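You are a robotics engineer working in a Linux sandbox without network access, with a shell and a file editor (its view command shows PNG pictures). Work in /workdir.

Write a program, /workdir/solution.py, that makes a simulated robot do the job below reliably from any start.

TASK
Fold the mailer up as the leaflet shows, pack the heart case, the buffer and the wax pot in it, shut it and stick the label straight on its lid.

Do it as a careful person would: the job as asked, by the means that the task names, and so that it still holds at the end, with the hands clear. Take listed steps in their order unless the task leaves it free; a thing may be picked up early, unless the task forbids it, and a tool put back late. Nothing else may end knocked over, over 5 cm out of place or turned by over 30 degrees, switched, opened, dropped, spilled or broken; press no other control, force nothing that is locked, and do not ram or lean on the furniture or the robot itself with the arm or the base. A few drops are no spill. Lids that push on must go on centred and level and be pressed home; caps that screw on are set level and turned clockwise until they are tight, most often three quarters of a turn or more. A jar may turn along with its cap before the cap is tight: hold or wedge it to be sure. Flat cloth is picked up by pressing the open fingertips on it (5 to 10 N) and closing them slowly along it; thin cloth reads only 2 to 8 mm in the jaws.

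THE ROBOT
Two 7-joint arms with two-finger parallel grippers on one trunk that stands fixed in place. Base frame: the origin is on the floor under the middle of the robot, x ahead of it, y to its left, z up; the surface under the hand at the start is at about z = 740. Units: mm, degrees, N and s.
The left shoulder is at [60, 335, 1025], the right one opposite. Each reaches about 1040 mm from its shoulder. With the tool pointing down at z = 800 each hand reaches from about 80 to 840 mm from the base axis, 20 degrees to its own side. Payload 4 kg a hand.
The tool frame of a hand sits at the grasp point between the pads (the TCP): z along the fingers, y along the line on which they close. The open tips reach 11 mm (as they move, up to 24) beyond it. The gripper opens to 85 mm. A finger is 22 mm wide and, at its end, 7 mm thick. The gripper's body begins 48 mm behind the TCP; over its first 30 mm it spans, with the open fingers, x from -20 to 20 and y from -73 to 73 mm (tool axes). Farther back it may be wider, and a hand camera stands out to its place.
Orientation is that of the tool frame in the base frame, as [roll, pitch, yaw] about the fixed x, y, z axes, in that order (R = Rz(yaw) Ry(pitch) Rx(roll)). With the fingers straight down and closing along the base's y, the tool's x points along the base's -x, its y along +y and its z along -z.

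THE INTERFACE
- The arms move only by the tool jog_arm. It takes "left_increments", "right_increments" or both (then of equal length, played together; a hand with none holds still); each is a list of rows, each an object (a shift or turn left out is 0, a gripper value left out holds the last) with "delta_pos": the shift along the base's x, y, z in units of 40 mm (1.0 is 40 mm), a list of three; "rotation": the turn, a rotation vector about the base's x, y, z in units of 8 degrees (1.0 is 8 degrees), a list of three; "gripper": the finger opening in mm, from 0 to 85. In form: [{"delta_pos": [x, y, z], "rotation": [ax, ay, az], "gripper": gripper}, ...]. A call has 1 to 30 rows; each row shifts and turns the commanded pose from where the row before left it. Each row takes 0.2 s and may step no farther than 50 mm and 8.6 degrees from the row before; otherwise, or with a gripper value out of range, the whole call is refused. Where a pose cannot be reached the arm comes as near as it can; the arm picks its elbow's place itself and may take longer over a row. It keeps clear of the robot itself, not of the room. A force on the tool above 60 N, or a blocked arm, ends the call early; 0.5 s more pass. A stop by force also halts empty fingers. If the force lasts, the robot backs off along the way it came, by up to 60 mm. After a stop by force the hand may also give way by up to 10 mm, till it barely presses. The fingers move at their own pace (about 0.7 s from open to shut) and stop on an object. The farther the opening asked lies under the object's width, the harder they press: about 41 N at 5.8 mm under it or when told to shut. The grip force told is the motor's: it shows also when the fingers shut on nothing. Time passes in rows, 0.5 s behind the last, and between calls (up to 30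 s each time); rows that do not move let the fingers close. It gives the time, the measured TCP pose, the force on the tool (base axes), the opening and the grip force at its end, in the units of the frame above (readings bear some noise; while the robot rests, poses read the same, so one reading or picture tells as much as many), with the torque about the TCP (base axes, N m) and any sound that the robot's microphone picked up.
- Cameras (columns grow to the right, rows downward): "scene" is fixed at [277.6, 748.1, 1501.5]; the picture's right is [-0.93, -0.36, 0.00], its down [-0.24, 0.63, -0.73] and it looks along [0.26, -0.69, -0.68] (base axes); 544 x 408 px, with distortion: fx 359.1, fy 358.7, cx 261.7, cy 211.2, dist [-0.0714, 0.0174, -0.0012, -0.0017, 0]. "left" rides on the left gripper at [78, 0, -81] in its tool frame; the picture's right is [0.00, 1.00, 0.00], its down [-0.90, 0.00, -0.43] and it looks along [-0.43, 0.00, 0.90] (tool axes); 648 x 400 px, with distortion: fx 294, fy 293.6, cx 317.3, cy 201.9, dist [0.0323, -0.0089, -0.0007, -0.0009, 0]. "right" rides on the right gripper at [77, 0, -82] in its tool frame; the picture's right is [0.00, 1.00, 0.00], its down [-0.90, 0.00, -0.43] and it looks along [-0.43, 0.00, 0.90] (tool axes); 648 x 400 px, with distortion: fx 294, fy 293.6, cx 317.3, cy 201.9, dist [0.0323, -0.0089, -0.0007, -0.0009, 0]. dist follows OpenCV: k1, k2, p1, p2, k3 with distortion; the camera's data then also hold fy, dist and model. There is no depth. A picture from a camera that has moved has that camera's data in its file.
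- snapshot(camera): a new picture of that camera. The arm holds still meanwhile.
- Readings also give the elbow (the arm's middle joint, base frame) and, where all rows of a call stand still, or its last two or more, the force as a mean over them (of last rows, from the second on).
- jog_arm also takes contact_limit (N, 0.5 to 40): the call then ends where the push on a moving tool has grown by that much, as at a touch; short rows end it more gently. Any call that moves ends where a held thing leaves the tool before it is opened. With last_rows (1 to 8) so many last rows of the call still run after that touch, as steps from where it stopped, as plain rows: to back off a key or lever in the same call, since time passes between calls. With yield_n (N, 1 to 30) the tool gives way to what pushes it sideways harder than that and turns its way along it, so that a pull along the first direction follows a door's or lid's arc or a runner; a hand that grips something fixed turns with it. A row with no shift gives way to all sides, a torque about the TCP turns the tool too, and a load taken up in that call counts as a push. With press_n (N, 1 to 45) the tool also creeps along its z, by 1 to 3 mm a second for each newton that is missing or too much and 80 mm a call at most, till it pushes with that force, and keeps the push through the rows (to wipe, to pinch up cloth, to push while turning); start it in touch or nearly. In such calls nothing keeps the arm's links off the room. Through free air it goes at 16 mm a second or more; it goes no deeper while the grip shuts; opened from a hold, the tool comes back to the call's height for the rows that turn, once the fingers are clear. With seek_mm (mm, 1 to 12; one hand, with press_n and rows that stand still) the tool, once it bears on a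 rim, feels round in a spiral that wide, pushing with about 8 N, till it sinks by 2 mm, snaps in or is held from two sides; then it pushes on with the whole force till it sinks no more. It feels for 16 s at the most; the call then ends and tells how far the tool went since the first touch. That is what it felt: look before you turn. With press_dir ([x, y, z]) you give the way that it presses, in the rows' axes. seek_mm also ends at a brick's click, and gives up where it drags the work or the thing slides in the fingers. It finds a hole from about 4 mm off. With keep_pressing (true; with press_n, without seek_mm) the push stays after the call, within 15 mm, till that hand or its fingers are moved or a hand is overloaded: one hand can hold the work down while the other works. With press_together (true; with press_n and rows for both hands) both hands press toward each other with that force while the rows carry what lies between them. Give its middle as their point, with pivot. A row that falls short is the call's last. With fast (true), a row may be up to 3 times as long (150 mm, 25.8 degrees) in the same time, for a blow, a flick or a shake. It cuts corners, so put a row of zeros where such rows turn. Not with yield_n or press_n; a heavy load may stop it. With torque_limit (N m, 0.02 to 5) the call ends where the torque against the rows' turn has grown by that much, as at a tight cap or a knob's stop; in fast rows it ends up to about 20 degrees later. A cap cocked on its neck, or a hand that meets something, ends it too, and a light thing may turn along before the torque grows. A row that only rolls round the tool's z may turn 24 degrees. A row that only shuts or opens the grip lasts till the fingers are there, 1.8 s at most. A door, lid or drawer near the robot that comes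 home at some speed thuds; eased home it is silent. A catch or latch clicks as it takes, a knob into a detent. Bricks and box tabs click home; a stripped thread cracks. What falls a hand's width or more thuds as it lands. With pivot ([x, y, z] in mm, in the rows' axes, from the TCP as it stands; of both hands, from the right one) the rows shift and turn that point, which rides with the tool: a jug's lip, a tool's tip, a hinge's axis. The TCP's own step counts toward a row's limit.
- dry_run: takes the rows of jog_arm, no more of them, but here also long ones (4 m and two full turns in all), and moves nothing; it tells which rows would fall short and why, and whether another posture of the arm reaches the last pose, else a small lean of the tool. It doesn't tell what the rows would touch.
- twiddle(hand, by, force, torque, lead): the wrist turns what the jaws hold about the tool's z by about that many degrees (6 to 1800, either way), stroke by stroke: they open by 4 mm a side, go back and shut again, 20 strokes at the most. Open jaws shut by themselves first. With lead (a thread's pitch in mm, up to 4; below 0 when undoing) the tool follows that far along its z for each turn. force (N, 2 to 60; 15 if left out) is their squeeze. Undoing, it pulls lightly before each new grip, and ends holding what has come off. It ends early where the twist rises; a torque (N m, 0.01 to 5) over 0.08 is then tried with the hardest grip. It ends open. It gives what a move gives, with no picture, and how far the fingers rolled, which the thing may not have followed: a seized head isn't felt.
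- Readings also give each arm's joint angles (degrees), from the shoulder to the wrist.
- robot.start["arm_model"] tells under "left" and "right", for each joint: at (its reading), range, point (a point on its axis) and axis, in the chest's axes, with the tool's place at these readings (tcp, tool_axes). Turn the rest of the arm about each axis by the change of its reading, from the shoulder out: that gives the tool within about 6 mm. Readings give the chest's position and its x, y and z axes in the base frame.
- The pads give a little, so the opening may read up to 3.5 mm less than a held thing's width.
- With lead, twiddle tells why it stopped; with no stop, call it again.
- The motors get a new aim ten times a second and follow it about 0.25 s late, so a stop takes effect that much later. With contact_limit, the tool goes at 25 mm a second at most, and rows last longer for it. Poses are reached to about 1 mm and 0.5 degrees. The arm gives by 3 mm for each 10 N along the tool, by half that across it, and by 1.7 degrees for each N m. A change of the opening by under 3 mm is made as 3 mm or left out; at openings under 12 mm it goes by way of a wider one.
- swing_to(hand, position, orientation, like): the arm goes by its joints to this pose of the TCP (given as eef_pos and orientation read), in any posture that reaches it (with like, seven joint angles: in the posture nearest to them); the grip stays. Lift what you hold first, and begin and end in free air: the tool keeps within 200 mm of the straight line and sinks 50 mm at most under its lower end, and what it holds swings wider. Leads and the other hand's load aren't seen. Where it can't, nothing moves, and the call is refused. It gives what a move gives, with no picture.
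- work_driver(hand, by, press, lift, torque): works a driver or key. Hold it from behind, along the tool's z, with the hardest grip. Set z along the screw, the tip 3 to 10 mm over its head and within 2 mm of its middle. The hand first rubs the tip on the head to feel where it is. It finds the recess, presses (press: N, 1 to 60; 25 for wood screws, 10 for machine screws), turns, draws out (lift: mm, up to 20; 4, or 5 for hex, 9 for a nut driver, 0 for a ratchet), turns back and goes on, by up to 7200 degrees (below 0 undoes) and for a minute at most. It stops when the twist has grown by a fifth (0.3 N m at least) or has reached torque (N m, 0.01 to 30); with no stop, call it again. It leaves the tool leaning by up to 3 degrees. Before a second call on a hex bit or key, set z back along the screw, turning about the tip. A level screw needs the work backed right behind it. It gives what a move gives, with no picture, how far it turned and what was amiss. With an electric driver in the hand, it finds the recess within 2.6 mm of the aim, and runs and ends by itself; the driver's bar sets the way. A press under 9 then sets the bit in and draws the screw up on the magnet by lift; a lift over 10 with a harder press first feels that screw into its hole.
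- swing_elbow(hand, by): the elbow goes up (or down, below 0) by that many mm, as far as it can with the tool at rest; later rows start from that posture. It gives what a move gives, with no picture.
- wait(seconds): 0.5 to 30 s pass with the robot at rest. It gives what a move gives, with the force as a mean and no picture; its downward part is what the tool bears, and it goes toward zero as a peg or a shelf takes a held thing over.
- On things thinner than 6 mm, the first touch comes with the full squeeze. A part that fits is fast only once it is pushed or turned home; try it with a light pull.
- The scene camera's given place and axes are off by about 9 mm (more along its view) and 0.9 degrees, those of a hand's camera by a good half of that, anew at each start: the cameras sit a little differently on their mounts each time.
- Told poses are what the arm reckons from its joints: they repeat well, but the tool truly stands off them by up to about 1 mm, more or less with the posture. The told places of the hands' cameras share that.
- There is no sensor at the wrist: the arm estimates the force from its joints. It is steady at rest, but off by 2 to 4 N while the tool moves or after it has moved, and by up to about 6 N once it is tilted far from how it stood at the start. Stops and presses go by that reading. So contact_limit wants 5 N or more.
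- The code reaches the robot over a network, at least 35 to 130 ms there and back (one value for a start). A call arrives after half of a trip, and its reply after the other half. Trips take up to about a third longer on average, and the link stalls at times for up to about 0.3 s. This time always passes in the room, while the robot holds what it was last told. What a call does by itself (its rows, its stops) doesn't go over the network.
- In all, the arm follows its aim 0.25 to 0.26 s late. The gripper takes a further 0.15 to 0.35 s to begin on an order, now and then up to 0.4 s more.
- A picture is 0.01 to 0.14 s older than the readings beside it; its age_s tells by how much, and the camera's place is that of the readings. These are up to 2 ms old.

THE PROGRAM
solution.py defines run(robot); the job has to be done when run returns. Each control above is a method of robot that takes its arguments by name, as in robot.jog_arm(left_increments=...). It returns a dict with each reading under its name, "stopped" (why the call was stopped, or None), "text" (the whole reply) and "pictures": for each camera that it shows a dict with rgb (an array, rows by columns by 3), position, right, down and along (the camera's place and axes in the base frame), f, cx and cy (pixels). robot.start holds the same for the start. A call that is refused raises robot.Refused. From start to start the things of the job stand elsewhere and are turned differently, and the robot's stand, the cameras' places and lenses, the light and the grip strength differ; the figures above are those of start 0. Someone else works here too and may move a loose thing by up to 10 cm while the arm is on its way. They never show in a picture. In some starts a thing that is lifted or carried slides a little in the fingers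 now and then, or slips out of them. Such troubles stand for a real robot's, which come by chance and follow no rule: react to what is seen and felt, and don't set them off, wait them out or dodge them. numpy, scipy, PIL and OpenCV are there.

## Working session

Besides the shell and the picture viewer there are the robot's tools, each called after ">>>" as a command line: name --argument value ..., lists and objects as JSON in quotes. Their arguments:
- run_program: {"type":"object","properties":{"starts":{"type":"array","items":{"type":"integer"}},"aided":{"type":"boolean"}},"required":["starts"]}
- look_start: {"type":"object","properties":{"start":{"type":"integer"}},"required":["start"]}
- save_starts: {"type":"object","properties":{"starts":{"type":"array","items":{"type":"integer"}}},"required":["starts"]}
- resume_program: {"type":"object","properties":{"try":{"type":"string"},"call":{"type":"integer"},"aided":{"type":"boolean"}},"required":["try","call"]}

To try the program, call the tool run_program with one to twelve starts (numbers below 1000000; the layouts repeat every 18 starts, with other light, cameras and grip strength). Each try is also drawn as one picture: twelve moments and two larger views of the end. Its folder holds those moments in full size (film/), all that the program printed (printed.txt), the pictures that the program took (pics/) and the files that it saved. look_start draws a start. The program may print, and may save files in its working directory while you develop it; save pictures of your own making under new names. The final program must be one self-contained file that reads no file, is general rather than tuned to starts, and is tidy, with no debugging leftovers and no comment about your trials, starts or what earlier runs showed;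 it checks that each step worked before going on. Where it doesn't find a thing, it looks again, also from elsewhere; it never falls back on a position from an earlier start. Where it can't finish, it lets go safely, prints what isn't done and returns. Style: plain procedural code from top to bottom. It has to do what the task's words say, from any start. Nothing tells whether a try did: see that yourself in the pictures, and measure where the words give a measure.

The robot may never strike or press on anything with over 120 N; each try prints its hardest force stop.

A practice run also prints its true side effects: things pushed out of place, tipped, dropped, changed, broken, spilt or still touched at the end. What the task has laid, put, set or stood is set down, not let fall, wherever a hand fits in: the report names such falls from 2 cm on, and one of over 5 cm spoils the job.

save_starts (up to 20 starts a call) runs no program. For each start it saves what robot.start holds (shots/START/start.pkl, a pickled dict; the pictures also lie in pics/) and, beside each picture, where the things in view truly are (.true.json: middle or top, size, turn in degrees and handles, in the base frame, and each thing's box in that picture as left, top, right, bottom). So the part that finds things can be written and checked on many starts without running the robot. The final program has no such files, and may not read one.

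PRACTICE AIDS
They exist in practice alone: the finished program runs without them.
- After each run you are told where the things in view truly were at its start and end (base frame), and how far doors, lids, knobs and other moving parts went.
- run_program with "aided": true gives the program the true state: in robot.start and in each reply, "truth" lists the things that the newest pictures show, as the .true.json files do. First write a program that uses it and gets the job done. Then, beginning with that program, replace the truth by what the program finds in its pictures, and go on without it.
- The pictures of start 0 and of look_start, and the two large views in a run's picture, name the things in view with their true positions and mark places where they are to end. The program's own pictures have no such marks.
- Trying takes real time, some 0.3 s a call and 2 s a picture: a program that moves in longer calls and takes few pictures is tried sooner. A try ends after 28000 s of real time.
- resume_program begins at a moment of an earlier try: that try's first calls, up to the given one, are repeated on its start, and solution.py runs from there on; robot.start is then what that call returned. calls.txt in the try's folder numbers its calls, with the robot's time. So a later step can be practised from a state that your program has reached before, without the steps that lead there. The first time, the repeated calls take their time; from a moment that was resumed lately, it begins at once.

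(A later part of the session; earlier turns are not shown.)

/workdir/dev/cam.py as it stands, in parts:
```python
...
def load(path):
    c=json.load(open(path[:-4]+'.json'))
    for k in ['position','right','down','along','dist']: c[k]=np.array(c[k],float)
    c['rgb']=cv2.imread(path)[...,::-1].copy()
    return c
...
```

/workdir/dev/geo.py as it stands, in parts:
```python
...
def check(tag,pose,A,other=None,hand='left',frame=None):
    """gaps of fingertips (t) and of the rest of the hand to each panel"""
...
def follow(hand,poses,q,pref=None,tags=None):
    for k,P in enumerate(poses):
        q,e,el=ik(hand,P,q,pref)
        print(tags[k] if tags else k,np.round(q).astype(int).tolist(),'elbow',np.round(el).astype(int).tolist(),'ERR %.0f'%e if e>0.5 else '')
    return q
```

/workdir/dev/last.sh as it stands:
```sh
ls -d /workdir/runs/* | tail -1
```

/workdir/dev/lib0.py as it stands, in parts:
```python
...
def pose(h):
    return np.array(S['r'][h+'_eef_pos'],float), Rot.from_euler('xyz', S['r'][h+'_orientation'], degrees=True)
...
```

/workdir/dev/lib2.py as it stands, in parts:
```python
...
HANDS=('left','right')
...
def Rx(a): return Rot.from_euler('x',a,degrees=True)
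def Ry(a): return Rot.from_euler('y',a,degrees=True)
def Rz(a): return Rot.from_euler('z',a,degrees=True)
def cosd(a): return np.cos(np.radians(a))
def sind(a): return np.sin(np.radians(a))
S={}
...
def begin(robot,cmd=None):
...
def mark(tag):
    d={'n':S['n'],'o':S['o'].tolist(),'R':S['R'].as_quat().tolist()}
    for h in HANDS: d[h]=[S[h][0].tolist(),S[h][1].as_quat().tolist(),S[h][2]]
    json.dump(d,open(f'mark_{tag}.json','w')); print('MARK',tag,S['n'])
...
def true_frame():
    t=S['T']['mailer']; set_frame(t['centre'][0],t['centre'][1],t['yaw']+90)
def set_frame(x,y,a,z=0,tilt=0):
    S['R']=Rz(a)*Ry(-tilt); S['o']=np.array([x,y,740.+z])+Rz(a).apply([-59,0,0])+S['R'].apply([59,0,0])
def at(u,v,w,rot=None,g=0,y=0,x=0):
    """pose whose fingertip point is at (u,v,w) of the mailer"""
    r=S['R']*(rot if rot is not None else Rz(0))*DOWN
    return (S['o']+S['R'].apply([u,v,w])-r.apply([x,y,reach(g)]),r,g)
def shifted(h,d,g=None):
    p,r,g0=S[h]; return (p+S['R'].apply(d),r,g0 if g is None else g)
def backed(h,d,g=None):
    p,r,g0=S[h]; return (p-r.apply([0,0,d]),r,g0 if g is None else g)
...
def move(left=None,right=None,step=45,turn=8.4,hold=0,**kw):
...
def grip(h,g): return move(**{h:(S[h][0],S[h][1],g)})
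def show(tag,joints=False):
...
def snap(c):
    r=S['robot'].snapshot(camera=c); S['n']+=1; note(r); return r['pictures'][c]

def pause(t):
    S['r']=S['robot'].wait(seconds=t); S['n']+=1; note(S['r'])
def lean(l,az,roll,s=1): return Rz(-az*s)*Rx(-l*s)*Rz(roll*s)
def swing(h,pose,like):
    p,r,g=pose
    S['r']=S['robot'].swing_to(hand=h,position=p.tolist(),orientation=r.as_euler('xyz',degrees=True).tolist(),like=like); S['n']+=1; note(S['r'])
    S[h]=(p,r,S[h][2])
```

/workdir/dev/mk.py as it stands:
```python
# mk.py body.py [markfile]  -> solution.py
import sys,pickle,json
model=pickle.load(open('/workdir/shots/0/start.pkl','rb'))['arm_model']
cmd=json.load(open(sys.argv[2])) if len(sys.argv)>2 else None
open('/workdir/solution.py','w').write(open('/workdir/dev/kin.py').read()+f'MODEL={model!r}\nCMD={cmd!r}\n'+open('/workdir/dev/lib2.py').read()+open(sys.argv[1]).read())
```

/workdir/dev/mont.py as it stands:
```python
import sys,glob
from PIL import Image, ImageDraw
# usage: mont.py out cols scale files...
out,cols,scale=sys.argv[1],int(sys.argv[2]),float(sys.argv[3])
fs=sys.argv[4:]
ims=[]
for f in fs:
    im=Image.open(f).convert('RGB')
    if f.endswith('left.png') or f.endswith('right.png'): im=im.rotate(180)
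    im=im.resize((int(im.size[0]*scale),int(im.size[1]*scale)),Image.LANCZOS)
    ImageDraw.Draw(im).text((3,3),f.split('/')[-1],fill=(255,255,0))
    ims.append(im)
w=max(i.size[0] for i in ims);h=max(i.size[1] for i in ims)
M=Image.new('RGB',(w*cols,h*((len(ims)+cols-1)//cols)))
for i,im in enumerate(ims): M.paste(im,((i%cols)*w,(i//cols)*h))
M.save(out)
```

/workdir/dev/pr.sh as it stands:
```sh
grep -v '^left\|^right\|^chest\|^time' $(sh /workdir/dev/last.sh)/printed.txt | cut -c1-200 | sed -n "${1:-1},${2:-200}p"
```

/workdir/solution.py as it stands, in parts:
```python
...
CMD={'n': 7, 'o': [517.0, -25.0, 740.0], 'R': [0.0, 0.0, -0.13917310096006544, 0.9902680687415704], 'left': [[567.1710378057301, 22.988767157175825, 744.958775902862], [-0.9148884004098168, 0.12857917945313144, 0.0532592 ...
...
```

>>> resume_program --try "017_start0" --call 7 --aided true

```text
start 0: the program ran to its end; ended at 99 s after 30 calls; force stops 0; side effects: pk box left front ear is still touched; picture: runs/033_start0/film.png
truly, at the start (base frame, mm): mailer middle [517.0, -25.0, 741.0], turned -106.0 degrees; heart case middle [440.0, 416.0, 748.0], turned 170.0 degrees; mailer inside top [520.0, -26.0, 743.0], turned -106.0 degrees; buffer middle [646.0, 325.0, 748.0], turned 115.0 degrees; wax pot middle [730.0, 192.0, 748.0], turned 25.0 degrees; label middle [691.0, -386.0, 815.0], turned -65.0 degrees; mailer right outer wall middle [478.0, -155.0, 741.0], turned to -0.0 degrees (shut 90.0, open 0.0); mailer right wall top middle [467.0, -194.0, 741.0], turned to 0.0 degrees (shut 90.0, open 0.0); mailer right back ear middle [573.0, -168.0, 741.0], turned to 0.0 degrees (shut 90.0, open 0.0); mailer right inner wall middle [455.0, -233.0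, 741.0], turned to 0.0 degrees (shut 90.0, open 0.0); mailer right front ear middle [391.0, -114.0, 741.0], turned to -0.0 degrees (shut 90.0, open 0.0); mailer back wall middle [609.0, -52.0, 741.0], turned to -0.0 degrees (shut 90.0, open 0.0); mailer right lid wing middle [667.0, -189.0, 741.0], turned to 0.0 degrees (shut 90.0, open 0.0); mailer left front ear middle [460.0, 119.0, 741.0], turned to -0.0 degrees (shut 90.0, open 0.0); mailer front wall middle [424.0, 2.0, 741.0], turned to -0.0 degrees (shut 90.0, open 0.0); mailer lid middle [700.0, -79.0, 741.0], turned to -0.0 degrees (shut 90.0, open 0.0)
truly, at the end (base frame, mm): mailer middle [526.0, -1.0, 741.0], turned -75.0 degrees; heart case middle [440.0, 416.0, 748.0], turned 170.0 degrees; mailer inside top [530.0, 0.0, 743.0], turned -75.0 degrees; buffer middle [646.0, 325.0, 748.0], turned 115.0 degrees; wax pot middle [730.0, 192.0, 748.0], turned 25.0 degrees; label middle [691.0, -386.0, 815.0], turned -65.0 degrees; mailer left front ear middle [471.0, 79.0, 777.0], turned to 98.5 degrees (shut 90.0, open 0.0); mailer right front ear middle [501.0, -133.0, 778.0], turned to 1.5 degrees (shut 90.0, open 0.0); mailer left back ear middle [546.0, 106.0, 785.0], turned to 83.5 degrees (shut 90.0, open 0.0); mailer left outer wall middle [491.0, 131.0, 742.0], turned to 0.1 degrees (shut 90.0, open 0.0); mailer front wall middle [469.0, -16.0, 779.0], turned to 90.5 degrees (shut 90.0, open 0.0); mailer right outer wall middle [561.0, -132.0, 742.0], turned to 0.0 degrees (shut 90.0, open 0.0); mailer left wall top middle [481.0, 170.0, 742.0], turned to 0.0 degrees (shut 90.0, open 0.0); mailer back wall middle [596.0, 18.0, 777.0], turned to 69.0 degrees (shut 90.0, open 0.0); mailer left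 lid wing middle [600.0, 138.0, 865.0], turned to -0.3 degrees (shut 90.0, open 0.0); mailer right inner wall middle [581.0, -209.0, 753.0], turned to 1.0 degrees (shut 90.0, open 0.0)
truly, parts that move: mailer right outer wall turns from 90 (shut) to 0 (open) degrees: -0 at the start, -0 to 2.5 on the way, 0 at the end; mailer right wall top turns from 90 (shut) to 0 (open) degrees: 0 at the start, -0.2 to 31.8 on the way, 13.9 at the end; mailer right back ear turns from 90 (shut) to 0 (open) degrees: 0 at the start, -1.1 to 0.6 on the way, -1.1 at the end; mailer right inner wall turns from 90 (shut) to 0 (open) degrees: 0 at the start, -0.1 to 13.5 on the way, 1 at the end; mailer right front ear turns from 90 (shut) to 0 (open) degrees: -0 at the start, -2.3 to 1.5 on the way, 1.5 at the end; mailer back wall turns from 90 (shut) to 0 (open) degrees: -0 at the start, -1 to 131.1 on the way, 69 at the end; mailer right lid wing turns from 90 (shut) to 0 (open) degrees: 0 at the start, 0 to 1.3 on the way, 1.3 at the end; mailer left front ear turns from 90 (shut) to 0 (open) degrees: -0 at the start, -2.1 to 159.9 on the way, 98.5 at the end
8, 61][321, -315, 1355]
      [495, -17, 744] 1.0 2 bw=80 fw=92 lfe=90 rbe=-1 rfe=-2 rwt=14
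#21 t56 th143: L[27.8,73.1,44.2] g0.0 F[7,3,-2] R[-78.8,-59.5,39.7] g3.3 F[-4,0,4] gap 155/330
      [-25, 67, -49, 96, -12, 33, 47][404, 502, 1195] [38, 32, 4, 138, 6, -19, 54][240, -198, 1381]
      [494, -15, 742] 2.0 0 bw=131 fw=65 lfe=90 lid=-4 rfe=-2 rlw=1
#22 t61 held: L[27.3,72.4,44.7] g0.0 F[6,2,0] R[-79.2,-60.0,39.6] g3.3 F[-3,2,6] gap 155/329
      [494, -15, 742] 2.0 0 bw=131 fw=65 lfe=90 lid=-4 rfe=-2 rlw=1
#23 t64 free: L[106.2,199.1,34.1] g0.0 F[1,1,-4] R[-59.1,-60.5,43.6] g2.9 F[-2,0,6] gap 279/426
      [499, -18, 742] 0.0 0 bw=69 fw=90 rbe=-1 rfe=-2 rwt=14
MARK back 23
#25 t75 ear160: L[34.0,63.7,22.1] g0.0 F[0,3,-4] R[-58.7,-60.2,43.5] g3.3 F[0,0,6] gap 122/275
      [500, -18, 742] 0.0 0 bw=66 fw=90 lbe=149 lfe=90 rfe=-2 rwt=14
#26 t78 ear free: L[20.9,184.3,54.4] g0.0 F[2,2,-4] R[-58.8,-60.1,43.6] g2.9 F[0,0,6] gap 212/365
      [499, -18, 742] 0.0 0 fw=90 lbe=84 lfe=90 rbe=-1 rfe=-2 rwt=14
MARK be 26
#27 t82 over: L[24.0,96.4,89.5] g66.4 F[1,0,-2] R[-58.8,-60.1,43.6] g2.9 F[0,0,6] gap 65/156
      [31, 41, 4, 86, -4, 54, -116][299, 193, 1343] [4, 39, -28, 111, 9, 28, 56][322, -318, 1354]
      [499, -18, 742] 0.0 0 bw=66 fw=90 lbe=84 lfe=90 rfe=-2 rwt=14
STOP stopped in row 1 (left hand): the force on the tool changed by as much as was asked; the commanded pose now lies on the row's line, as far along as th
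#29 t84 touch: L[25.2,96.1,77.9] g66.9 F[0,0,0] R[-59.0,-60.1,43.6] g2.9 F[0,0,1] gap 65/153
      [499, -18, 742] 0.0 0 bw=65 fw=90 lbe=84 lfe=90 rfe=-2
#30 t86 drawn: L[-11.4,96.6,72.2] g67.1 F[2,1,3] R[-59.3,-60.0,43.5] g2.9 F[-1,0,-1] gap 39/141
      [498, -18, 742] 0.0 0 bw=79 fw=90 lbe=84 lfe=89 rfe=-2
#31 t87 pressed: L[-14.6,95.7,69.1] g67.5 F[-4,3,13] R[-59.1,-60.0,43.4] g2.9 F[1,0,0] gap 37/142
      [33, 40, 4, 93, -4, 48, -117][287, 187, 1349] [4, 39, -28, 110, 9, 28, 56][324, -319, 1352]
      [498, -18, 741] 0.0 0 bw=82 fw=91 lbe=84 lfe=90 rbe=-1 rfe=-2
#34 t92 R off: L[-12.7,94.7,54.4] g69.3 F[-4,0,10] R[-58.6,-77.5,109.1] g44.0 F[-1,1,2] gap 70/106
      [501, -18, 742] 0.0 0 bw=92 fw=92 lbe=84 lfe=90 lid=-2 rfe=-2 rlw=1
MARK hold 34
STOP stopped in row 13 (left hand): the held thing left the tool; the commanded pose is now the measured one
#37 t99 stopped: L[-11.5,96.0,49.9] g69.5 F[0,0,3] R[-25.0,-72.4,24.7] g0.0 F[0,1,3] gap 138/262
      [526, -1, 741] 15.0 0 bw=69 fw=91 lbe=84 lfe=98 rfe=2 rwt=14
real 214.0683467388153
```

```bash
cd /workdir; sh dev/pr.sh 1 62
```

```text
#11 t31 grip: L[0.0,199.8,110.1] g0.0 F[1,2,-4] R[-58.4,-60.8,42.4] g2.9 F[0,0,2] gap 207/352
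      [-30, 64, -46, 76, -8, 65, 18][379, 526, 1216] [10, 37, -22, 112, 4, 22, 46][309, -292, 1362]
      [521, -26, 742] -14.0 0 fw=90 lfe=-2 rfe=-2
#12 t32 dragged: L[69.4,186.9,110.1] g0.0 F[2,2,-4] R[-58.5,-60.9,42.3] g2.9 F[-1,0,0] gap 223/359
      [-30, 64, -46, 76, -8, 65, 18][379, 526, 1216] [4, 39, -27, 111, 7, 26, 59][321, -316, 1355]
      [500, -19, 742] 0.0 0 fw=90 rfe=-2
MARK dragged 12
#14 t40 ear160: L[-34.2,63.7,22.0] g0.0 F[3,3,-4] R[-58.9,-61.0,42.4] g2.9 F[-2,0,1] gap 99/266
      [499, -19, 742] 0.0 0 fw=90 lfe=160 rfe=-2
#15 t42 ear free: L[-20.8,185.2,55.5] g0.0 F[2,1,-5] R[-58.8,-60.9,42.4] g2.9 F[0,0,1] gap 206/362
      [500, -19, 742] 0.0 0 fw=90 lfe=90 rfe=-2
MARK fe 15
#17 t48 rolled: L[119.0,180.1,120.2] g0.0 F[0,2,-3] R[-58.3,-128.5,112.0] g2.9 F[-1,3,1] gap 346/556
      [-19, 72, -25, 51, -33, 90, -58][437, 465, 1155] [-57, 74, -66, 115, 2, 32, 100][274, -671, 1146]
      [500, -75, 869] 0.0 47 fw=89 lfe=90 rfe=-2 riw=14 row=2 rwt=31
#19 t52 th45: L[107.1,13.8,163.9] g0.0 F[4,3,-3] R[-60.0,-105.7,99.7] g3.3 F[-4,-4,3] gap 198/381
      [-4, 74, -35, 42, -28, 88, -30][461, 367, 1147] [-47, 62, -63, 118, 2, 24, 92][303, -607, 1228]
      [498, -53, 846] 1.0 36 bw=27 fw=92 lfe=90 rfe=-2 row=2 rwt=24
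#20 t54 th90: L[72.7,72.1,54.1] g0.0 F[4,2,-4] R[-61.0,-60.0,43.0] g3.3 F[-5,-2,4] gap 164/310
      [-14, 76, -41, 59, -14, 73, 27][454, 435, 1127] [5, 39, -27, 111, 5, 28, 61][321, -315, 1355]
      [495, -17, 744] 1.0 2 bw=80 fw=92 lfe=90 rbe=-1 rfe=-2 rwt=14
#21 t56 th143: L[27.8,73.1,44.2] g0.0 F[7,3,-2] R[-78.8,-59.5,39.7] g3.3 F[-4,0,4] gap 155/330
      [-25, 67, -49, 96, -12, 33, 47][404, 502, 1195] [38, 32, 4, 138, 6, -19, 54][240, -198, 1381]
      [494, -15, 742] 2.0 0 bw=131 fw=65 lfe=90 lid=-4 rfe=-2 rlw=1
#22 t61 held: L[27.3,72.4,44.7] g0.0 F[6,2,0] R[-79.2,-60.0,39.6] g3.3 F[-3,2,6] gap 155/329
      [494, -15, 742] 2.0 0 bw=131 fw=65 lfe=90 lid=-4 rfe=-2 rlw=1
#23 t64 free: L[106.2,199.1,34.1] g0.0 F[1,1,-4] R[-59.1,-60.5,43.6] g2.9 F[-2,0,6] gap 279/426
      [499, -18, 742] 0.0 0 bw=69 fw=90 rbe=-1 rfe=-2 rwt=14
MARK back 23
#25 t75 ear160: L[34.0,63.7,22.1] g0.0 F[0,3,-4] R[-58.7,-60.2,43.5] g3.3 F[0,0,6] gap 122/275
      [500, -18, 742] 0.0 0 bw=66 fw=90 lbe=149 lfe=90 rfe=-2 rwt=14
#26 t78 ear free: L[20.9,184.3,54.4] g0.0 F[2,2,-4] R[-58.8,-60.1,43.6] g2.9 F[0,0,6] gap 212/365
      [499, -18, 742] 0.0 0 fw=90 lbe=84 lfe=90 rbe=-1 rfe=-2 rwt=14
MARK be 26
#27 t82 over: L[24.0,96.4,89.5] g66.4 F[1,0,-2] R[-58.8,-60.1,43.6] g2.9 F[0,0,6] gap 65/156
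      [31, 41, 4, 86, -4, 54, -116][299, 193, 1343] [4, 39, -28, 111, 9, 28, 56][322, -318, 1354]
      [499, -18, 742] 0.0 0 bw=66 fw=90 lbe=84 lfe=90 rfe=-2 rwt=14
STOP stopped in row 1 (left hand): the force on the tool changed by as much as was asked; the commanded pose now lies on the row's line, as far along as th
#29 t84 touch: L[25.2,96.1,77.9] g66.9 F[0,0,0] R[-59.0,-60.1,43.6] g2.9 F[0,0,1] gap 65/153
      [499, -18, 742] 0.0 0 bw=65 fw=90 lbe=84 lfe=90 rfe=-2
#30 t86 drawn: L[-11.4,96.6,72.2] g67.1 F[2,1,3] R[-59.3,-60.0,43.5] g2.9 F[-1,0,-1] gap 39/141
      [498, -18, 742] 0.0 0 bw=79 fw=90 lbe=84 lfe=89 rfe=-2
#31 t87 pressed: L[-14.6,95.7,69.1] g67.5 F[-4,3,13] R[-59.1,-60.0,43.4] g2.9 F[1,0,0] gap 37/142
      [33, 40, 4, 93, -4, 48, -117][287, 187, 1349] [4, 39, -28, 110, 9, 28, 56][324, -319, 1352]
      [498, -18, 741] 0.0 0 bw=82 fw=91 lbe=84 lfe=90 rbe=-1 rfe=-2
#34 t92 R off: L[-12.7,94.7,54.4] g69.3 F[-4,0,10] R[-58.6,-77.5,109.1] g44.0 F[-1,1,2] gap 70/106
      [501, -18, 742] 0.0 0 bw=92 fw=92 lbe=84 lfe=90 lid=-2 rfe=-2 rlw=1
MARK hold 34
STOP stopped in row 13 (left hand): the held thing left the tool; the commanded pose is now the measured one
#37 t99 stopped: L[-11.5,96.0,49.9] g69.5 F[0,0,3] R[-25.0,-72.4,24.7] g0.0 F[0,1,3] gap 138/262
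      [526, -1, 741] 15.0 0 bw=69 fw=91 lbe=84 lfe=98 rfe=2 rwt=14
real 214.0683467388153
```

```bash
cd /workdir; python dev/mont.py /tmp/m.png 2 1.2 $(ls $(sh dev/last.sh)/pics/*left.png | head -2) runs/031_start0/pics/*left.png; ls runs/033_start0/film
```

```text
00_22s.png
01_29s.png
02_34s.png
03_41s.png
04_48s.png
05_54s.png
06_69s.png
07_75s.png
08_82s.png
09_87s.png
10_95s.png
11_99s.png
```

View /tmp/m.png

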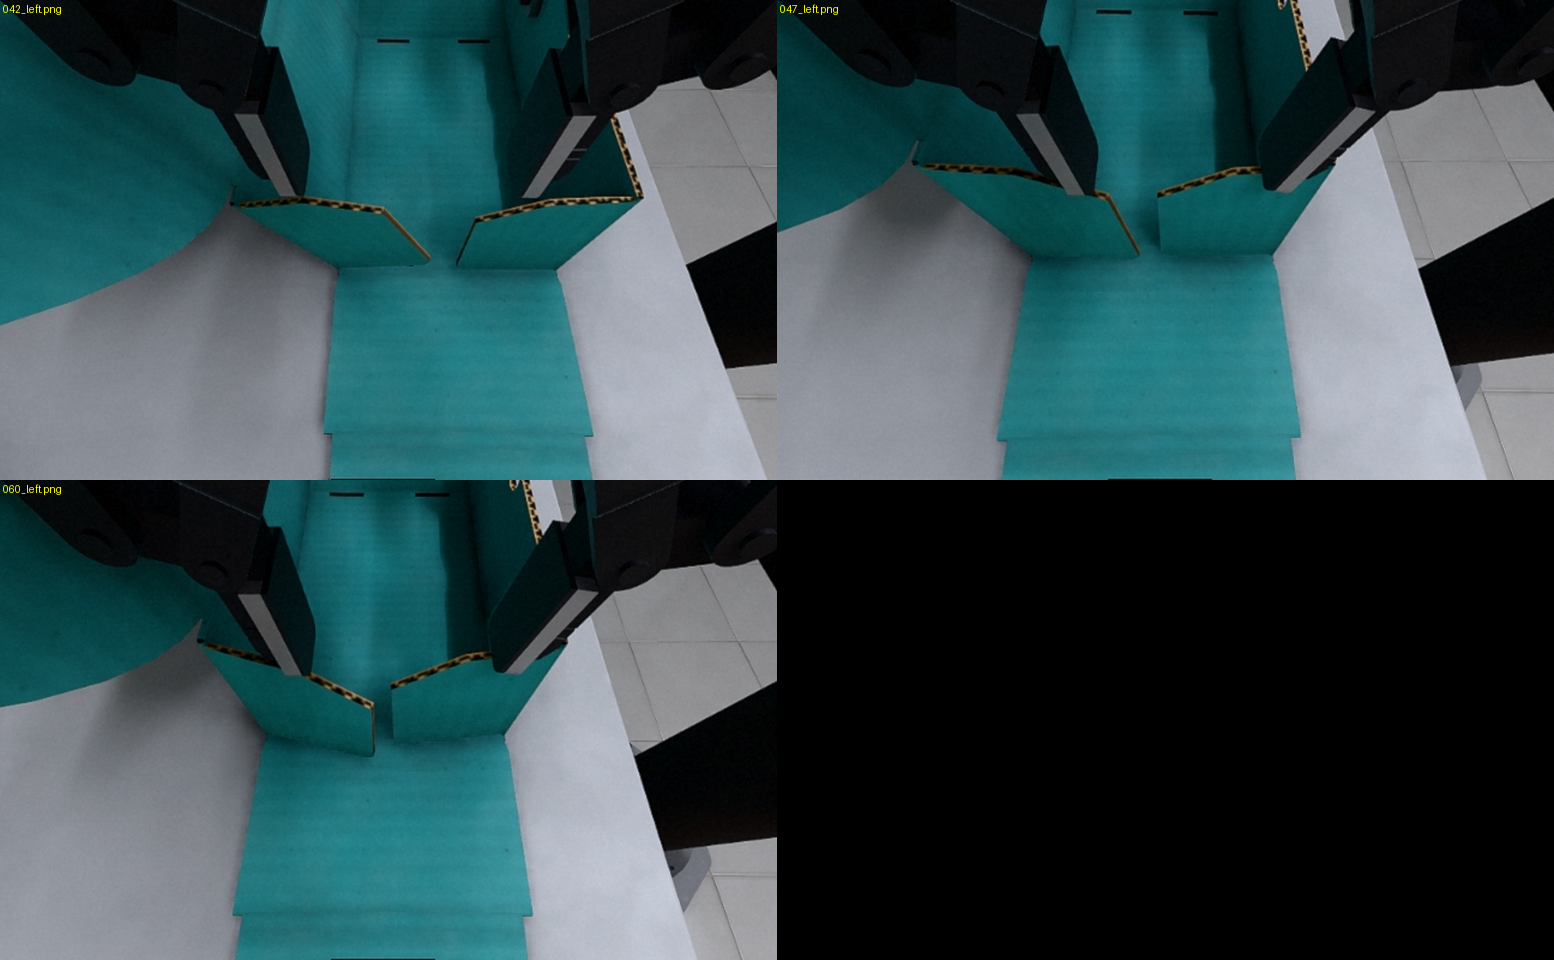

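```bash
cd /workdir; cat dev/cam.py; cat runs/033_start0/pics/042_left.json; python - <<'E'
import sys,json,cv2,numpy as np
d=json.load(open('/workdir/runs/033_start0/pics/042_left.json'))
im=cv2.imread('/workdir/runs/033_start0/pics/042_left.png')
K=np.array([[d['f'],0,d['cx']],[0,d.get('fy',d['f']),d['cy']],[0,0,1]]); R=np.array([d['right'],d['down'],d['along']]); p=np.array(d['position'])
# ortho view on the plane v=96.35 (outer face of the ears)
us=np.arange(-75,100,0.2); ws=np.arange(95,-10,-0.2)
U,W=np.meshgrid(us,ws); P=np.stack([499+U,np.full_like(U,-18+96.35),740+W],-1).reshape(-1,3)
uv,_=cv2.projectPoints((P-p)@R.T,np.zeros(3),np.zeros(3),K,np.array(d['dist'],float))
o=cv2.remap(im,uv[:,0,0].reshape(U.shape).astype('f4'),uv[:,0,1].reshape(U.shape).astype('f4'),cv2.INTER_CUBIC)
o=np.clip(o*1.8,0,255).astype('u1')
for u in range(-70,100,10): cv2.line(o,(int((u+75)*5),0),(int((u+75)*5),525),(255,255,255) if u==0 else (90,90,90),1); cv2.putText(o,str(u),(int((u+75)*5),12),0,0.35,(0,255,255))
for w in range(0,95,10): cv2.line(o,(0,int((95-w)*5)),(875,int((95-w)*5)),(90,90,90),1); cv2.putText(o,str(w),(0,int((95-w)*5)),0,0.35,(0,255,255))
cv2.imwrite('/tmp/m.png',o)
E
```

```text
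import pickle,numpy as np,cv2,json
def load(path):
    c=json.load(open(path[:-4]+'.json'))
    for k in ['position','right','down','along','dist']: c[k]=np.array(c[k],float)
    c['rgb']=cv2.imread(path)[...,::-1].copy()
    return c
def proj(c,P):
    d=P-c['position']; z=d@c['along']; x=d@c['right']/z; y=d@c['down']/z
    k1,k2,p1,p2,k3=c['dist']; r2=x*x+y*y; s=1+k1*r2+k2*r2*r2+k3*r2**3
    return np.stack([c['f']*(x*s+2*p1*x*y+p2*(r2+2*x*x))+c['cx'],c['fy']*(y*s+p1*(r2+2*y*y)+2*p2*x*y)+c['cy']],-1)
def ortho(c,cen,ang,z,ur,vr,s):
    a=np.radians(ang);U=np.array([np.cos(a),np.sin(a),0]);V=np.array([-np.sin(a),np.cos(a),0])
    v,u=np.meshgrid(np.arange(vr[1],vr[0],-s),np.arange(ur[1],ur[0],-s))
    P=np.array([cen[0],cen[1],z])+u[...,None]*U+v[...,None]*V
    uv=proj(c,P).astype(np.float32)
    return cv2.remap(c['rgb'],uv[...,0],uv[...,1],cv2.INTER_CUBIC)
def grid(im,ur,vr,s,step=50):
    im=im.copy()
    for u in range(-500,500,step):
        y=int(round((ur[1]-u)/s)); 
        for v in range(-500,500,step):
            x=int(round((vr[1]-v)/s)); cv2.drawMarker(im,(x,y),(255,0,0),cv2.MARKER_CROSS,7)
        cv2.putText(im,str(u),(2,y),0,0.4,(255,255,0))
    for v in range(-500,500,step):
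        cv2.putText(im,str(v),(int((vr[1]-v)/s),12),0,0.4,(255,255,0))
    return im
{"position": [523.4, 154.1, 926.7], "right": [1.0, 0.0018, 0.0024], "down": [0.0006, -0.9017, 0.4324], "along": [0.0029, -0.4324, -0.9017], "f": 294.0, "cx": 317.3, "cy": 201.9, "fy": 293.6, "dist": [0.0323, -0.0089, -0.0007, -0.0009, 0], "model": "radial", "age_s": 0.033}
```

View /tmp/m.png

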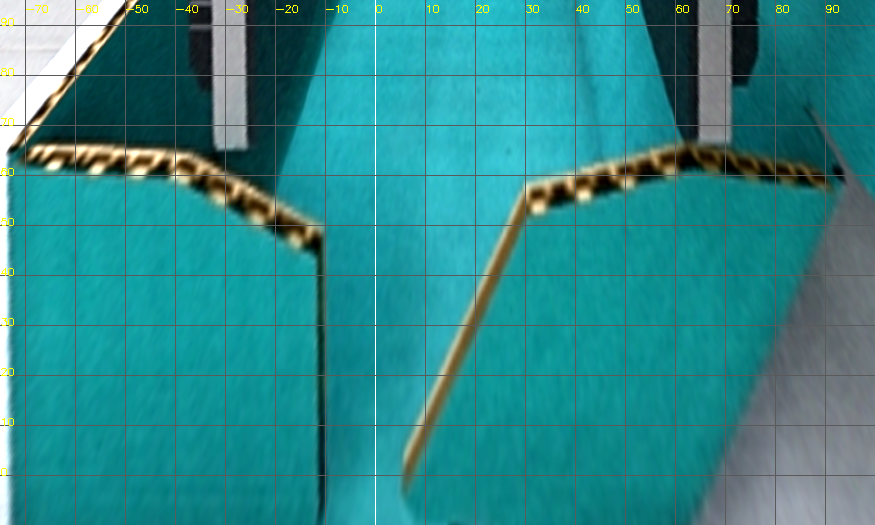

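```bash
cd /workdir; cat > dev/p2.py <<'E'
def turned(pose,pivot,rot):
    p,r,g=pose; c=S['o']+S['R'].apply(pivot); q=S['R']*rot*S['R'].inv()
    return (c+q.apply(p-c),q*r,g)
def jaw(pose,g): return (pose[0],pose[1],g)
def rolled(pose,rho): return turned(pose,[0,-149*np.sign(rho),0],Rx(rho))
def front_wall():
    G=50; Y=G/2+3.5; V=0
    LR=lean(45,0,180)
    swing('left',at(45,120,200,lean(30,0,180)),[0,45,-15,90,10,50,-30])
    move(left=[at(45,45,110,LR),at(45,42,16,LR)],right=[at(-155,V,100,g=G),at(-155,V,12,g=G)])
    move(left=at(35,43,-12,LR),right=at(-152,V,0,Rz(-5),g=G),step=9); show('down')
    move(right=[at(-135,V+Y,0,Rz(-5),g=G,y=Y)],step=4)
    move(right=[at(-140,V-Y,0,Rz(-5)*Rx(10),g=G,y=-Y),at(-134,V-Y,0.3,Rz(5)*Rx(10),g=G,y=-Y)],turn=3); show('yaw')
    move(right=[at(u,V-Y,w,Rz(5)*Rx(10),g=G,y=-Y) for u,w in [(-131,14),(-120,30)]]+[at(u,V,w,g=G) for u,w in [(-100,48),(-70,58),(-48,56),(-30,47),(-17,33),(-14,27)]],step=14); show('lift')
    pause(7); show('held')
    move(right=[at(u,V,w,g=G+4) for u,w in [(-48,56),(-90,65)]],step=20); show('free')
HOLD=Rx(10)*Rz(-90)
def holder(rho=0): return rolled(at(-59,-30,42,HOLD),rho)
def take_front(u=-62):
    move(right=[at(u,-40,100,HOLD,g=54),at(u,-30,44,HOLD,g=54)],step=35)
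    move(right=holder(),hold=2); show('grip',1)
def drag(x,y,a):
    move(left=[shifted('left',[0,10,40]),at(90,200,110,lean(60,8,180))],right=[at(-85,-10,105,g=54)])
    take_front()
    set_frame(x,y,a,z=2); p2=holder(); set_frame(x,y,a)
    move(right=[p2,holder()],step=20,turn=5); show('dragged',1)
def backgrip(th,rho=0,g=0,out=0):
    p=at(114+out*sind(15),80+out*cosd(15),1.35,lean(90,15,180))
    return jaw(rolled(turned(p,[59,0,1.35],Ry(-th)),rho),g)
def back_wall():
    move(left=backgrip(0,17,36,95),right=holder(17),turn=5); show('rolled',1); snap('left')
    move(left=backgrip(0,17,36),step=30); grip('left',0); show('gripped',1)
    P=[(15,17),(30,16),(45,13),(60,9),(75,4),(90,0)]
    move(left=[backgrip(*p) for p in P],right=[holder(p[1]) for p in P],turn=6); show('up',1)
    move(left=shifted('left',[0,0,-4]))
    grip('right',44); move(right=backed('right',65)); show('R off')
def ear(s,e,th,roll,out=0,D=38):
    off=11*abs(cosd(th))+4.5*sind(th)+1.35+out
    return at(e*(59-D*sind(th)+off*cosd(th)),s*(95+D*cosd(th)+off*sind(th)),14,lean(50,0,roll,s))
def fold_ear(s,e,roll):
    h='left' if s>0 else 'right'
    move(**{h:[at(e*100,s*185,40,lean(50,0,roll,s)),ear(s,e,0,roll,26)]})
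    move(**{h:[ear(s,e,th,roll) for th in(10,30,50,70,90,110,130,145,160)]},step=14,hold=12); show('ear160')
    move(**{h:[ear(s,e,th,roll,3) for th in(130,100,70)]+[at(e*20,s*185,45,lean(50,0,roll,s))]},step=30); show('ear free')
def flap(s,A,B,l,g,D=42,u=-12,dv=0):
    gam=A+2*B; roll=180 if s>0 else 0; tilt=18*min(1,A/90)*(s>0)
    c=np.array([98,1.35])+75*np.array([cosd(A),sind(A)])+7*np.array([cosd(A+B),sind(A+B)])
    p=c+D*np.array([cosd(gam),sind(gam)])+5*np.array([sind(gam),-cosd(gam)])
    return at(u,s*(p[0]+dv),p[1],Ry(-tilt)*lean(l,0,roll,s),g=g,y=g/2+3.5)
def under(s,hold):
    h,o=HANDS[::s]; roll=180 if s>0 else 0
    move(**{h:[at(-12,s*285,45,lean(53,0,roll,s)),at(-12,s*280,16,lean(53,0,roll,s))],o:[hold,rolled(hold,10*s)]}); show('rolled',1)
    move(**{h:at(-12,s*226,16,lean(53,0,roll,s))},step=30)
    move(**{h:flap(s,20,0,53,0),o:hold},turn=4); show('under')
def roll_over(s):
    h='left' if s>0 else 'right'
    go=lambda P,**k: move(**{h:[flap(s,*a) for a in P]},**k)
    go([(32,1,53,0),(45,2,52,0),(60,4,50,0),(75,6,45,0),(90,8,40,0)],step=20); show('A90',1)
    go([(90,14,36,12),(90,20,32,24),(90,26,29,36),(90,32,26,48),(90,38,23,58),(90,45,20,62)],step=20); show('B45',1); mark('B45'+h)
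    go([(90,51,18,59),(90,56,15,55),(90,62,12,49),(90,68,10,42)],step=20); show('B68')
    go([(90,74,8,34),(90,80,5,26),(90,85,2,18)],step=20); show('B85')
    go([(90,90,0,9.7)]); show('B90')
    grip(h,0); show('pinch',1)
def run(robot):
    begin(robot,CMD); true_frame()
    try:
        front_wall(); mark('front'); true_frame()
        drag(490,-20,0); mark('dragged')
        back_wall(); mark('back')
        move(right=at(-100,-185,110,lean(50,0,0,-1)))
        fold_ear(-1,-1,0); fold_ear(-1,1,0); mark('ears')
        under(-1,S['left']); roll_over(-1); mark('right'); snap('scene'); snap('right')
    except Halt: pass
    print('real',time.time()-S['t0'])
E
python dev/mk.py dev/p2.py; cat > dev/g8.py <<'E'
exec(open('/workdir/dev/geo.py').read())
exec(open('/workdir/dev/p2.py').read())
set_frame(490,-20,0)
P=[at(45,42,16,lean(45,0,180)),at(90,200,110,lean(60,8,180)),backgrip(0,17,36,95),backgrip(0,17,36)]+[backgrip(*p) for p in [(15,17),(30,16),(45,13),(60,9),(75,4),(90,0),(90,-10)]]
follow('left',P,[-19, 85, -70, 74, 33, 51, 20],pref=[-15,60,-35,90,0,50,20])
check('up',backgrip(90),{'front':90,'back':90})
check('up',backgrip(90,-10),{})
check('0',backgrip(0,0,36),{})
E
python dev/g8.py
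```

```text
0 [-18, 65, -44, 98, -15, 22, 11] elbow [418, 453, 1209] 
1 [-36, 69, -47, 77, -16, 64, 24] elbow [372, 565, 1182] 
2 [-25, 86, -48, 47, -18, 85, 21] elbow [438, 512, 1061] 
3 [-21, 86, -50, 58, -19, 72, 23] elbow [449, 487, 1057] 
4 [-22, 83, -52, 61, -15, 68, 33] elbow [445, 490, 1081] 
5 [-23, 81, -56, 66, -11, 63, 44] elbow [437, 502, 1096] 
6 [-27, 82, -61, 72, -5, 57, 57] elbow [426, 528, 1088] 
7 [-32, 86, -67, 79, 2, 50, 69] elbow [410, 562, 1060] 
8 [-38, 94, -73, 85, 11, 43, 81] elbow [385, 597, 1005] 
9 [-43, 102, -77, 91, 21, 38, 92] elbow [354, 621, 945] 
10 [-46, 110, -79, 88, 16, 44, 100] elbow [330, 623, 889] 
up: back t-2/-1@[7,-4,20] lid t6/8 beL t-2/-2@[0,-4,28] | low 30 wrist 511
up: | low 19 wrist 529
0: | low -66 wrist 693
```

>>> run_program --starts '[0]' --aided true

```text
start 0: the program ran to its end; ended at 88 s after 38 calls; force stops 0; side effects: pk box back is still touched; pk box left back ear is still touched; pk box right side is still touched; pk box right inner is still touched; picture: runs/034_start0/film.png
truly, at the start (base frame, mm): mailer middle [517.0, -25.0, 741.0], turned -106.0 degrees; heart case middle [440.0, 416.0, 748.0], turned 170.0 degrees; mailer inside top [520.0, -26.0, 743.0], turned -106.0 degrees; buffer middle [646.0, 325.0, 748.0], turned 115.0 degrees; wax pot middle [730.0, 192.0, 748.0], turned 25.0 degrees; label middle [691.0, -386.0, 815.0], turned -65.0 degrees; mailer right outer wall middle [478.0, -155.0, 741.0], turned to -0.0 degrees (shut 90.0, open 0.0); mailer right wall top middle [467.0, -194.0, 741.0], turned to 0.0 degrees (shut 90.0, open 0.0); mailer right back ear middle [573.0, -168.0, 741.0], turned to 0.0 degrees (shut 90.0, open 0.0); mailer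 right inner wall middle [455.0, -233.0, 741.0], turned to 0.0 degrees (shut 90.0, open 0.0); mailer right front ear middle [391.0, -114.0, 741.0], turned to -0.0 degrees (shut 90.0, open 0.0); mailer back wall middle [609.0, -52.0, 741.0], turned to -0.0 degrees (shut 90.0, open 0.0); mailer right lid wing middle [667.0, -189.0, 741.0], turned to 0.0 degrees (shut 90.0, open 0.0); mailer left front ear middle [460.0, 119.0, 741.0], turned to -0.0 degrees (shut 90.0, open 0.0); mailer front wall middle [424.0, 2.0, 741.0], turned to -0.0 degrees (shut 90.0, open 0.0); mailer lid middle [700.0, -79.0, 741.0], turned to -0.0 degrees (shut 90.0, open 0.0)
truly, at the end (base frame, mm): mailer middle [490.0, -19.0, 742.0], turned -90.0 degrees; heart case middle [440.0, 416.0, 748.0], turned 170.0 degrees; mailer inside top [494.0, -19.0, 743.0], turned -90.0 degrees; buffer middle [646.0, 325.0, 748.0], turned 115.0 degrees; wax pot middle [730.0, 192.0, 748.0], turned 25.0 degrees; label middle [691.0, -386.0, 815.0], turned -65.0 degrees; mailer right inner wall middle [490.0, -111.0, 782.0], turned to 110.8 degrees (shut 90.0, open 0.0); mailer right wall top middle [490.0, -114.0, 818.0], turned to 69.3 degrees (shut 90.0, open 0.0); mailer right outer wall middle [490.0, -118.0, 779.0], turned to 90.0 degrees (shut 90.0, open 0.0); mailer right front ear middle [453.0, -114.0, 781.0], turned to 89.6 degrees (shut 90.0, open 0.0); mailer left back ear middle [549.0, 102.0, 778.0], turned to 0.2 degrees (shut 90.0, open 0.0); mailer right back ear middle [523.0, -114.0, 778.0], turned to 89.6 degrees (shut 90.0, open 0.0); mailer left lid wing middle [549.0, 96.0, 874.0], turned to 0.2 degrees (shut 90.0, open 0.0); mailer left outer wall middle [490.0, 117.0, 742.0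], turned to 0.3 degrees (shut 90.0, open 0.0); mailer right lid wing middle [549.0, -134.0, 874.0], turned to 1.3 degrees (shut 90.0, open 0.0); mailer back wall middle [549.0, -19.0, 779.0], turned to 89.9 degrees (shut 90.0, open 0.0)
truly, parts that move: mailer right outer wall turns from 90 (shut) to 0 (open) degrees: -0 at the start, -0 to 90 on the way, 90 at the end; mailer right wall top turns from 90 (shut) to 0 (open) degrees: 0 at the start, -0.1 to 79.1 on the way, 69.3 at the end; mailer right back ear turns from 90 (shut) to 0 (open) degrees: 0 at the start, -1 to 155.4 on the way, 89.6 at the end; mailer right inner wall turns from 90 (shut) to 0 (open) degrees: 0 at the start, 0 to 110.8 on the way, 110.8 at the end; mailer right front ear turns from 90 (shut) to 0 (open) degrees: -0 at the start, -36.2 to 152.8 on the way, 89.6 at the end; mailer back wall turns from 90 (shut) to 0 (open) degrees: -0 at the start, -0 to 89.9 on the way, 89.9 at the end; mailer right lid wing turns from 90 (shut) to 0 (open) degrees: 0 at the start, 0 to 1.4 on the way, 1.3 at the end; mailer left front ear turns from 90 (shut) to 0 (open) degrees: -0 at the start, -36.2 to -0 on the way, -16.4 at the end
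147/331
      [489, -19, 742] 0.0 0 bw=89 fw=88 lfe=-16 rfe=-16 rlw=1
MARK back 20
#23 t62 ear160: L[59.0,79.8,57.5] g2.9 F[2,1,6] R[-34.3,-64.6,13.7] g0.0 F[1,0,2] gap 166/387
      [488, -18, 742] -1.0 0 bw=90 fw=82 rfe=153 rwt=1
#24 t64 ear free: L[59.1,79.9,57.5] g3.3 F[2,2,6] R[-21.2,-185.3,44.7] g0.0 F[-1,-1,2] gap 269/507
      [489, -19, 742] 0.0 0 bw=90 rfe=85 riw=1 rwt=1
#26 t72 ear160: L[59.3,80.0,57.6] g3.3 F[3,2,4] R[32.8,-64.6,13.8] g0.0 F[-3,1,1] gap 147/379
      [490, -19, 742] 0.0 0 bw=90 rbe=155 rfe=85 rlw=1 rwt=1
#27 t74 ear free: L[59.3,79.9,57.5] g3.3 F[2,2,5] R[19.8,-184.6,44.4] g0.0 F[1,0,0] gap 261/502
      [490, -19, 742] 0.0 0 bw=90 rbe=86 riw=1 rlw=1 rwt=1
MARK ears 27
#28 t76 rolled: L[59.4,89.4,67.1] g3.3 F[2,-2,4] R[-12.4,-280.4,15.0] g0.0 F[0,1,1] gap 374/554
      [-45, 107, -77, 88, 11, 43, 103][336, 624, 905] [-68, 96, -83, 98, 46, 62, 166][205, -723, 984]
      [490, -17, 763] 0.0 8 bw=90 lfe=-16 low=2 lwt=5 riw=1 rwt=1
#30 t78 under: L[59.9,82.2,57.8] g3.3 F[0,7,6] R[-12.5,-218.0,36.0] g0.0 F[0,-1,0] gap 302/541
      [490, -17, 741] 0.0 0 bw=90 lfe=-16 lwt=1 riw=8 row=16 rwt=9
#31 t81 A90: L[59.8,81.9,57.6] g2.9 F[1,6,6] R[-12.4,-92.4,122.3] g0.0 F[0,0,-1] gap 188/446
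      [-43, 100, -74, 91, 13, 38, 98][356, 621, 957] [-42, 69, -83, 109, 46, 43, 130][340, -601, 1184]
      [490, -17, 741] 0.0 0 bw=90 lwt=1 rfe=90 riw=5 rlw=1 row=90 rwt=6
#32 t83 B45: L[59.8,81.8,57.7] g2.9 F[0,6,6] R[-12.4,-82.5,74.4] g62.5 F[-1,2,5] gap 142/370
      [-43, 100, -74, 91, 13, 38, 98][357, 621, 958] [-24, 58, -69, 106, 52, 46, 116][378, -485, 1253]
      [490, -17, 741] 0.0 0 bw=90 rbe=90 rfe=90 riw=20 rlw=1 row=90 rwt=63
MARK B45right 32
#33 t84 B68: L[59.8,81.7,57.8] g3.3 F[0,6,6] R[-11.9,-81.8,48.3] g42.9 F[-1,0,5] gap 134/318
      [490, -17, 741] 0.0 0 bw=90 rbe=90 rfe=89 riw=55 rlw=1 row=89 rwt=78
#34 t85 B85: L[59.4,80.3,57.6] g3.3 F[1,3,6] R[-12.1,-90.4,35.5] g18.0 F[2,3,2] gap 135/283
      [490, -19, 741] 0.0 0 bw=90 rbe=90 rfe=89 riw=90 rlw=1 row=89 rwt=79
#35 t86 B90: L[59.3,79.9,57.6] g3.3 F[1,3,6] R[-11.9,-93.9,35.5] g10.3 F[0,1,6] gap 134/276
      [490, -19, 741] 0.0 0 bw=90 rbe=90 rfe=90 riw=110 rlw=1 row=90 rwt=69
#36 t88 pinch: L[59.3,79.9,57.6] g3.3 F[1,3,6] R[-11.9,-94.3,35.5] g9.2 F[-1,0,4] gap 134/277
      [-43, 100, -73, 91, 13, 37, 98][358, 620, 960] [-6, 56, -58, 99, 55, 59, 107][401, -375, 1267]
      [490, -19, 742] 0.0 0 bw=90 rbe=90 rfe=90 riw=111 rlw=1 row=90 rwt=69
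MARK right 36
real 222.5505392551422
```

```bash
cd /workdir; sh dev/pr.sh 1 50
```

```text
#3 t13 down: L[40.8,42.1,6.0] g0.0 F[2,3,25] R[-152.2,0.4,0.0] g50.4 F[-2,0,1] gap 124/233
      [517, -25, 741] -16.0 0 
#5 t17 yaw: L[41.3,42.2,6.0] g0.0 F[4,2,24] R[-145.4,-1.6,5.1] g50.4 F[-13,-3,5] gap 127/243
      [517, -25, 741] -16.0 0 fw=7
#6 t21 lift: L[43.6,42.7,6.1] g0.0 F[7,2,23] R[-19.1,3.0,32.9] g49.3 F[-10,0,14] gap 26/186
      [521, -27, 741] -15.0 0 fw=147 lfe=-27 rfe=-27
#7 t29 held: L[43.4,42.8,6.1] g0.0 F[7,2,23] R[-17.9,2.6,31.5] g48.8 F[-8,1,11] gap 25/187
      [521, -27, 741] -15.0 0 fw=149 lfe=-36 rfe=-36
#8 t31 free: L[43.4,42.8,6.1] g0.0 F[6,2,23] R[-90.2,0.4,65.4] g53.9 F[0,1,1] gap 84/200
      [521, -27, 741] -15.0 0 fw=88 lfe=-16 rfe=-16
MARK front 8
#11 t38 grip: L[89.7,200.0,110.6] g0.0 F[2,3,-4] R[-59.2,-30.5,42.1] g2.9 F[-1,0,1] gap 210/345
      [-14, 84, -48, 24, -8, 100, 19][465, 437, 1070] [20, 39, -17, 105, 8, 30, 36][309, -247, 1354]
      [520, -26, 742] -15.0 0 fw=90 lfe=-16 rfe=-16
#12 t39 dragged: L[169.4,162.9,110.6] g0.0 F[2,2,-4] R[-59.4,-30.3,42.2] g2.9 F[0,1,2] gap 247/359
      [-14, 84, -48, 24, -8, 100, 19][465, 437, 1070] [15, 39, -23, 108, 12, 31, 47][313, -268, 1355]
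      [489, -19, 742] 0.0 0 fw=90 lfe=-16 rfe=-16
MARK dragged 12
#13 t41 rolled: L[138.6,158.6,96.3] g36.1 F[3,1,-4] R[-59.3,-48.0,75.2] g2.9 F[0,0,2] gap 263/422
      [-26, 86, -52, 48, -15, 84, 20][435, 519, 1056] [-13, 41, -44, 116, 4, 23, 66][322, -399, 1347]
      [489, -26, 785] 0.0 17 fw=90 lfe=-16 rfe=-16 row=8 rwt=4
#16 t44 gripped: L[114.1,69.7,68.6] g2.9 F[2,1,-4] R[-59.4,-47.8,75.0] g2.9 F[0,0,2] gap 190/381
      [-22, 87, -52, 58, -17, 71, 22][447, 492, 1053] [-13, 41, -44, 116, 4, 23, 66][322, -399, 1347]
      [489, -26, 786] 0.0 17 fw=90 lfe=-16 rfe=-16 row=8
#17 t48 up: L[58.9,79.8,57.6] g3.3 F[2,1,-2] R[-59.7,-30.2,41.9] g2.9 F[-1,1,1] gap 132/284
      [-42, 99, -73, 91, 13, 37, 97][361, 619, 967] [16, 38, -22, 108, 10, 31, 49][311, -264, 1356]
      [489, -19, 742] 0.0 0 bw=89 fw=90 lfe=-16 rfe=-16
#20 t52 R off: L[58.9,79.8,57.6] g3.3 F[2,1,6] R[-59.8,-42.1,107.4] g44.0 F[-1,0,0] gap 147/331
      [489, -19, 742] 0.0 0 bw=89 fw=88 lfe=-16 rfe=-16 rlw=1
MARK back 20
#23 t62 ear160: L[59.0,79.8,57.5] g2.9 F[2,1,6] R[-34.3,-64.6,13.7] g0.0 F[1,0,2] gap 166/387
      [488, -18, 742] -1.0 0 bw=90 fw=82 rfe=153 rwt=1
#24 t64 ear free: L[59.1,79.9,57.5] g3.3 F[2,2,6] R[-21.2,-185.3,44.7] g0.0 F[-1,-1,2] gap 269/507
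      [489, -19, 742] 0.0 0 bw=90 rfe=85 riw=1 rwt=1
#26 t72 ear160: L[59.3,80.0,57.6] g3.3 F[3,2,4] R[32.8,-64.6,13.8] g0.0 F[-3,1,1] gap 147/379
      [490, -19, 742] 0.0 0 bw=90 rbe=155 rfe=85 rlw=1 rwt=1
#27 t74 ear free: L[59.3,79.9,57.5] g3.3 F[2,2,5] R[19.8,-184.6,44.4] g0.0 F[1,0,0] gap 261/502
      [490, -19, 742] 0.0 0 bw=90 rbe=86 riw=1 rlw=1 rwt=1
MARK ears 27
#28 t76 rolled: L[59.4,89.4,67.1] g3.3 F[2,-2,4] R[-12.4,-280.4,15.0] g0.0 F[0,1,1] gap 374/554
      [-45, 107, -77, 88, 11, 43, 103][336, 624, 905] [-68, 96, -83, 98, 46, 62, 166][205, -723, 984]
      [490, -17, 763] 0.0 8 bw=90 lfe=-16 low=2 lwt=5 riw=1 rwt=1
#30 t78 under: L[59.9,82.2,57.8] g3.3 F[0,7,6] R[-12.5,-218.0,36.0] g0.0 F[0,-1,0] gap 302/541
      [490, -17, 741] 0.0 0 bw=90 lfe=-16 lwt=1 riw=8 row=16 rwt=9
#31 t81 A90: L[59.8,81.9,57.6] g2.9 F[1,6,6] R[-12.4,-92.4,122.3] g0.0 F[0,0,-1] gap 188/446
      [-43, 100, -74, 91, 13, 38, 98][356, 621, 957] [-42, 69, -83, 109, 46, 43, 130][340, -601, 1184]
      [490, -17, 741] 0.0 0 bw=90 lwt=1 rfe=90 riw=5 rlw=1 row=90 rwt=6
#32 t83 B45: L[59.8,81.8,57.7] g2.9 F[0,6,6] R[-12.4,-82.5,74.4] g62.5 F[-1,2,5] gap 142/370
      [-43, 100, -74, 91, 13, 38, 98][357, 621, 958] [-24, 58, -69, 106, 52, 46, 116][378, -485, 1253]
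      [490, -17, 741] 0.0 0 bw=90 rbe=90 rfe=90 riw=20 rlw=1 row=90 rwt=63
```

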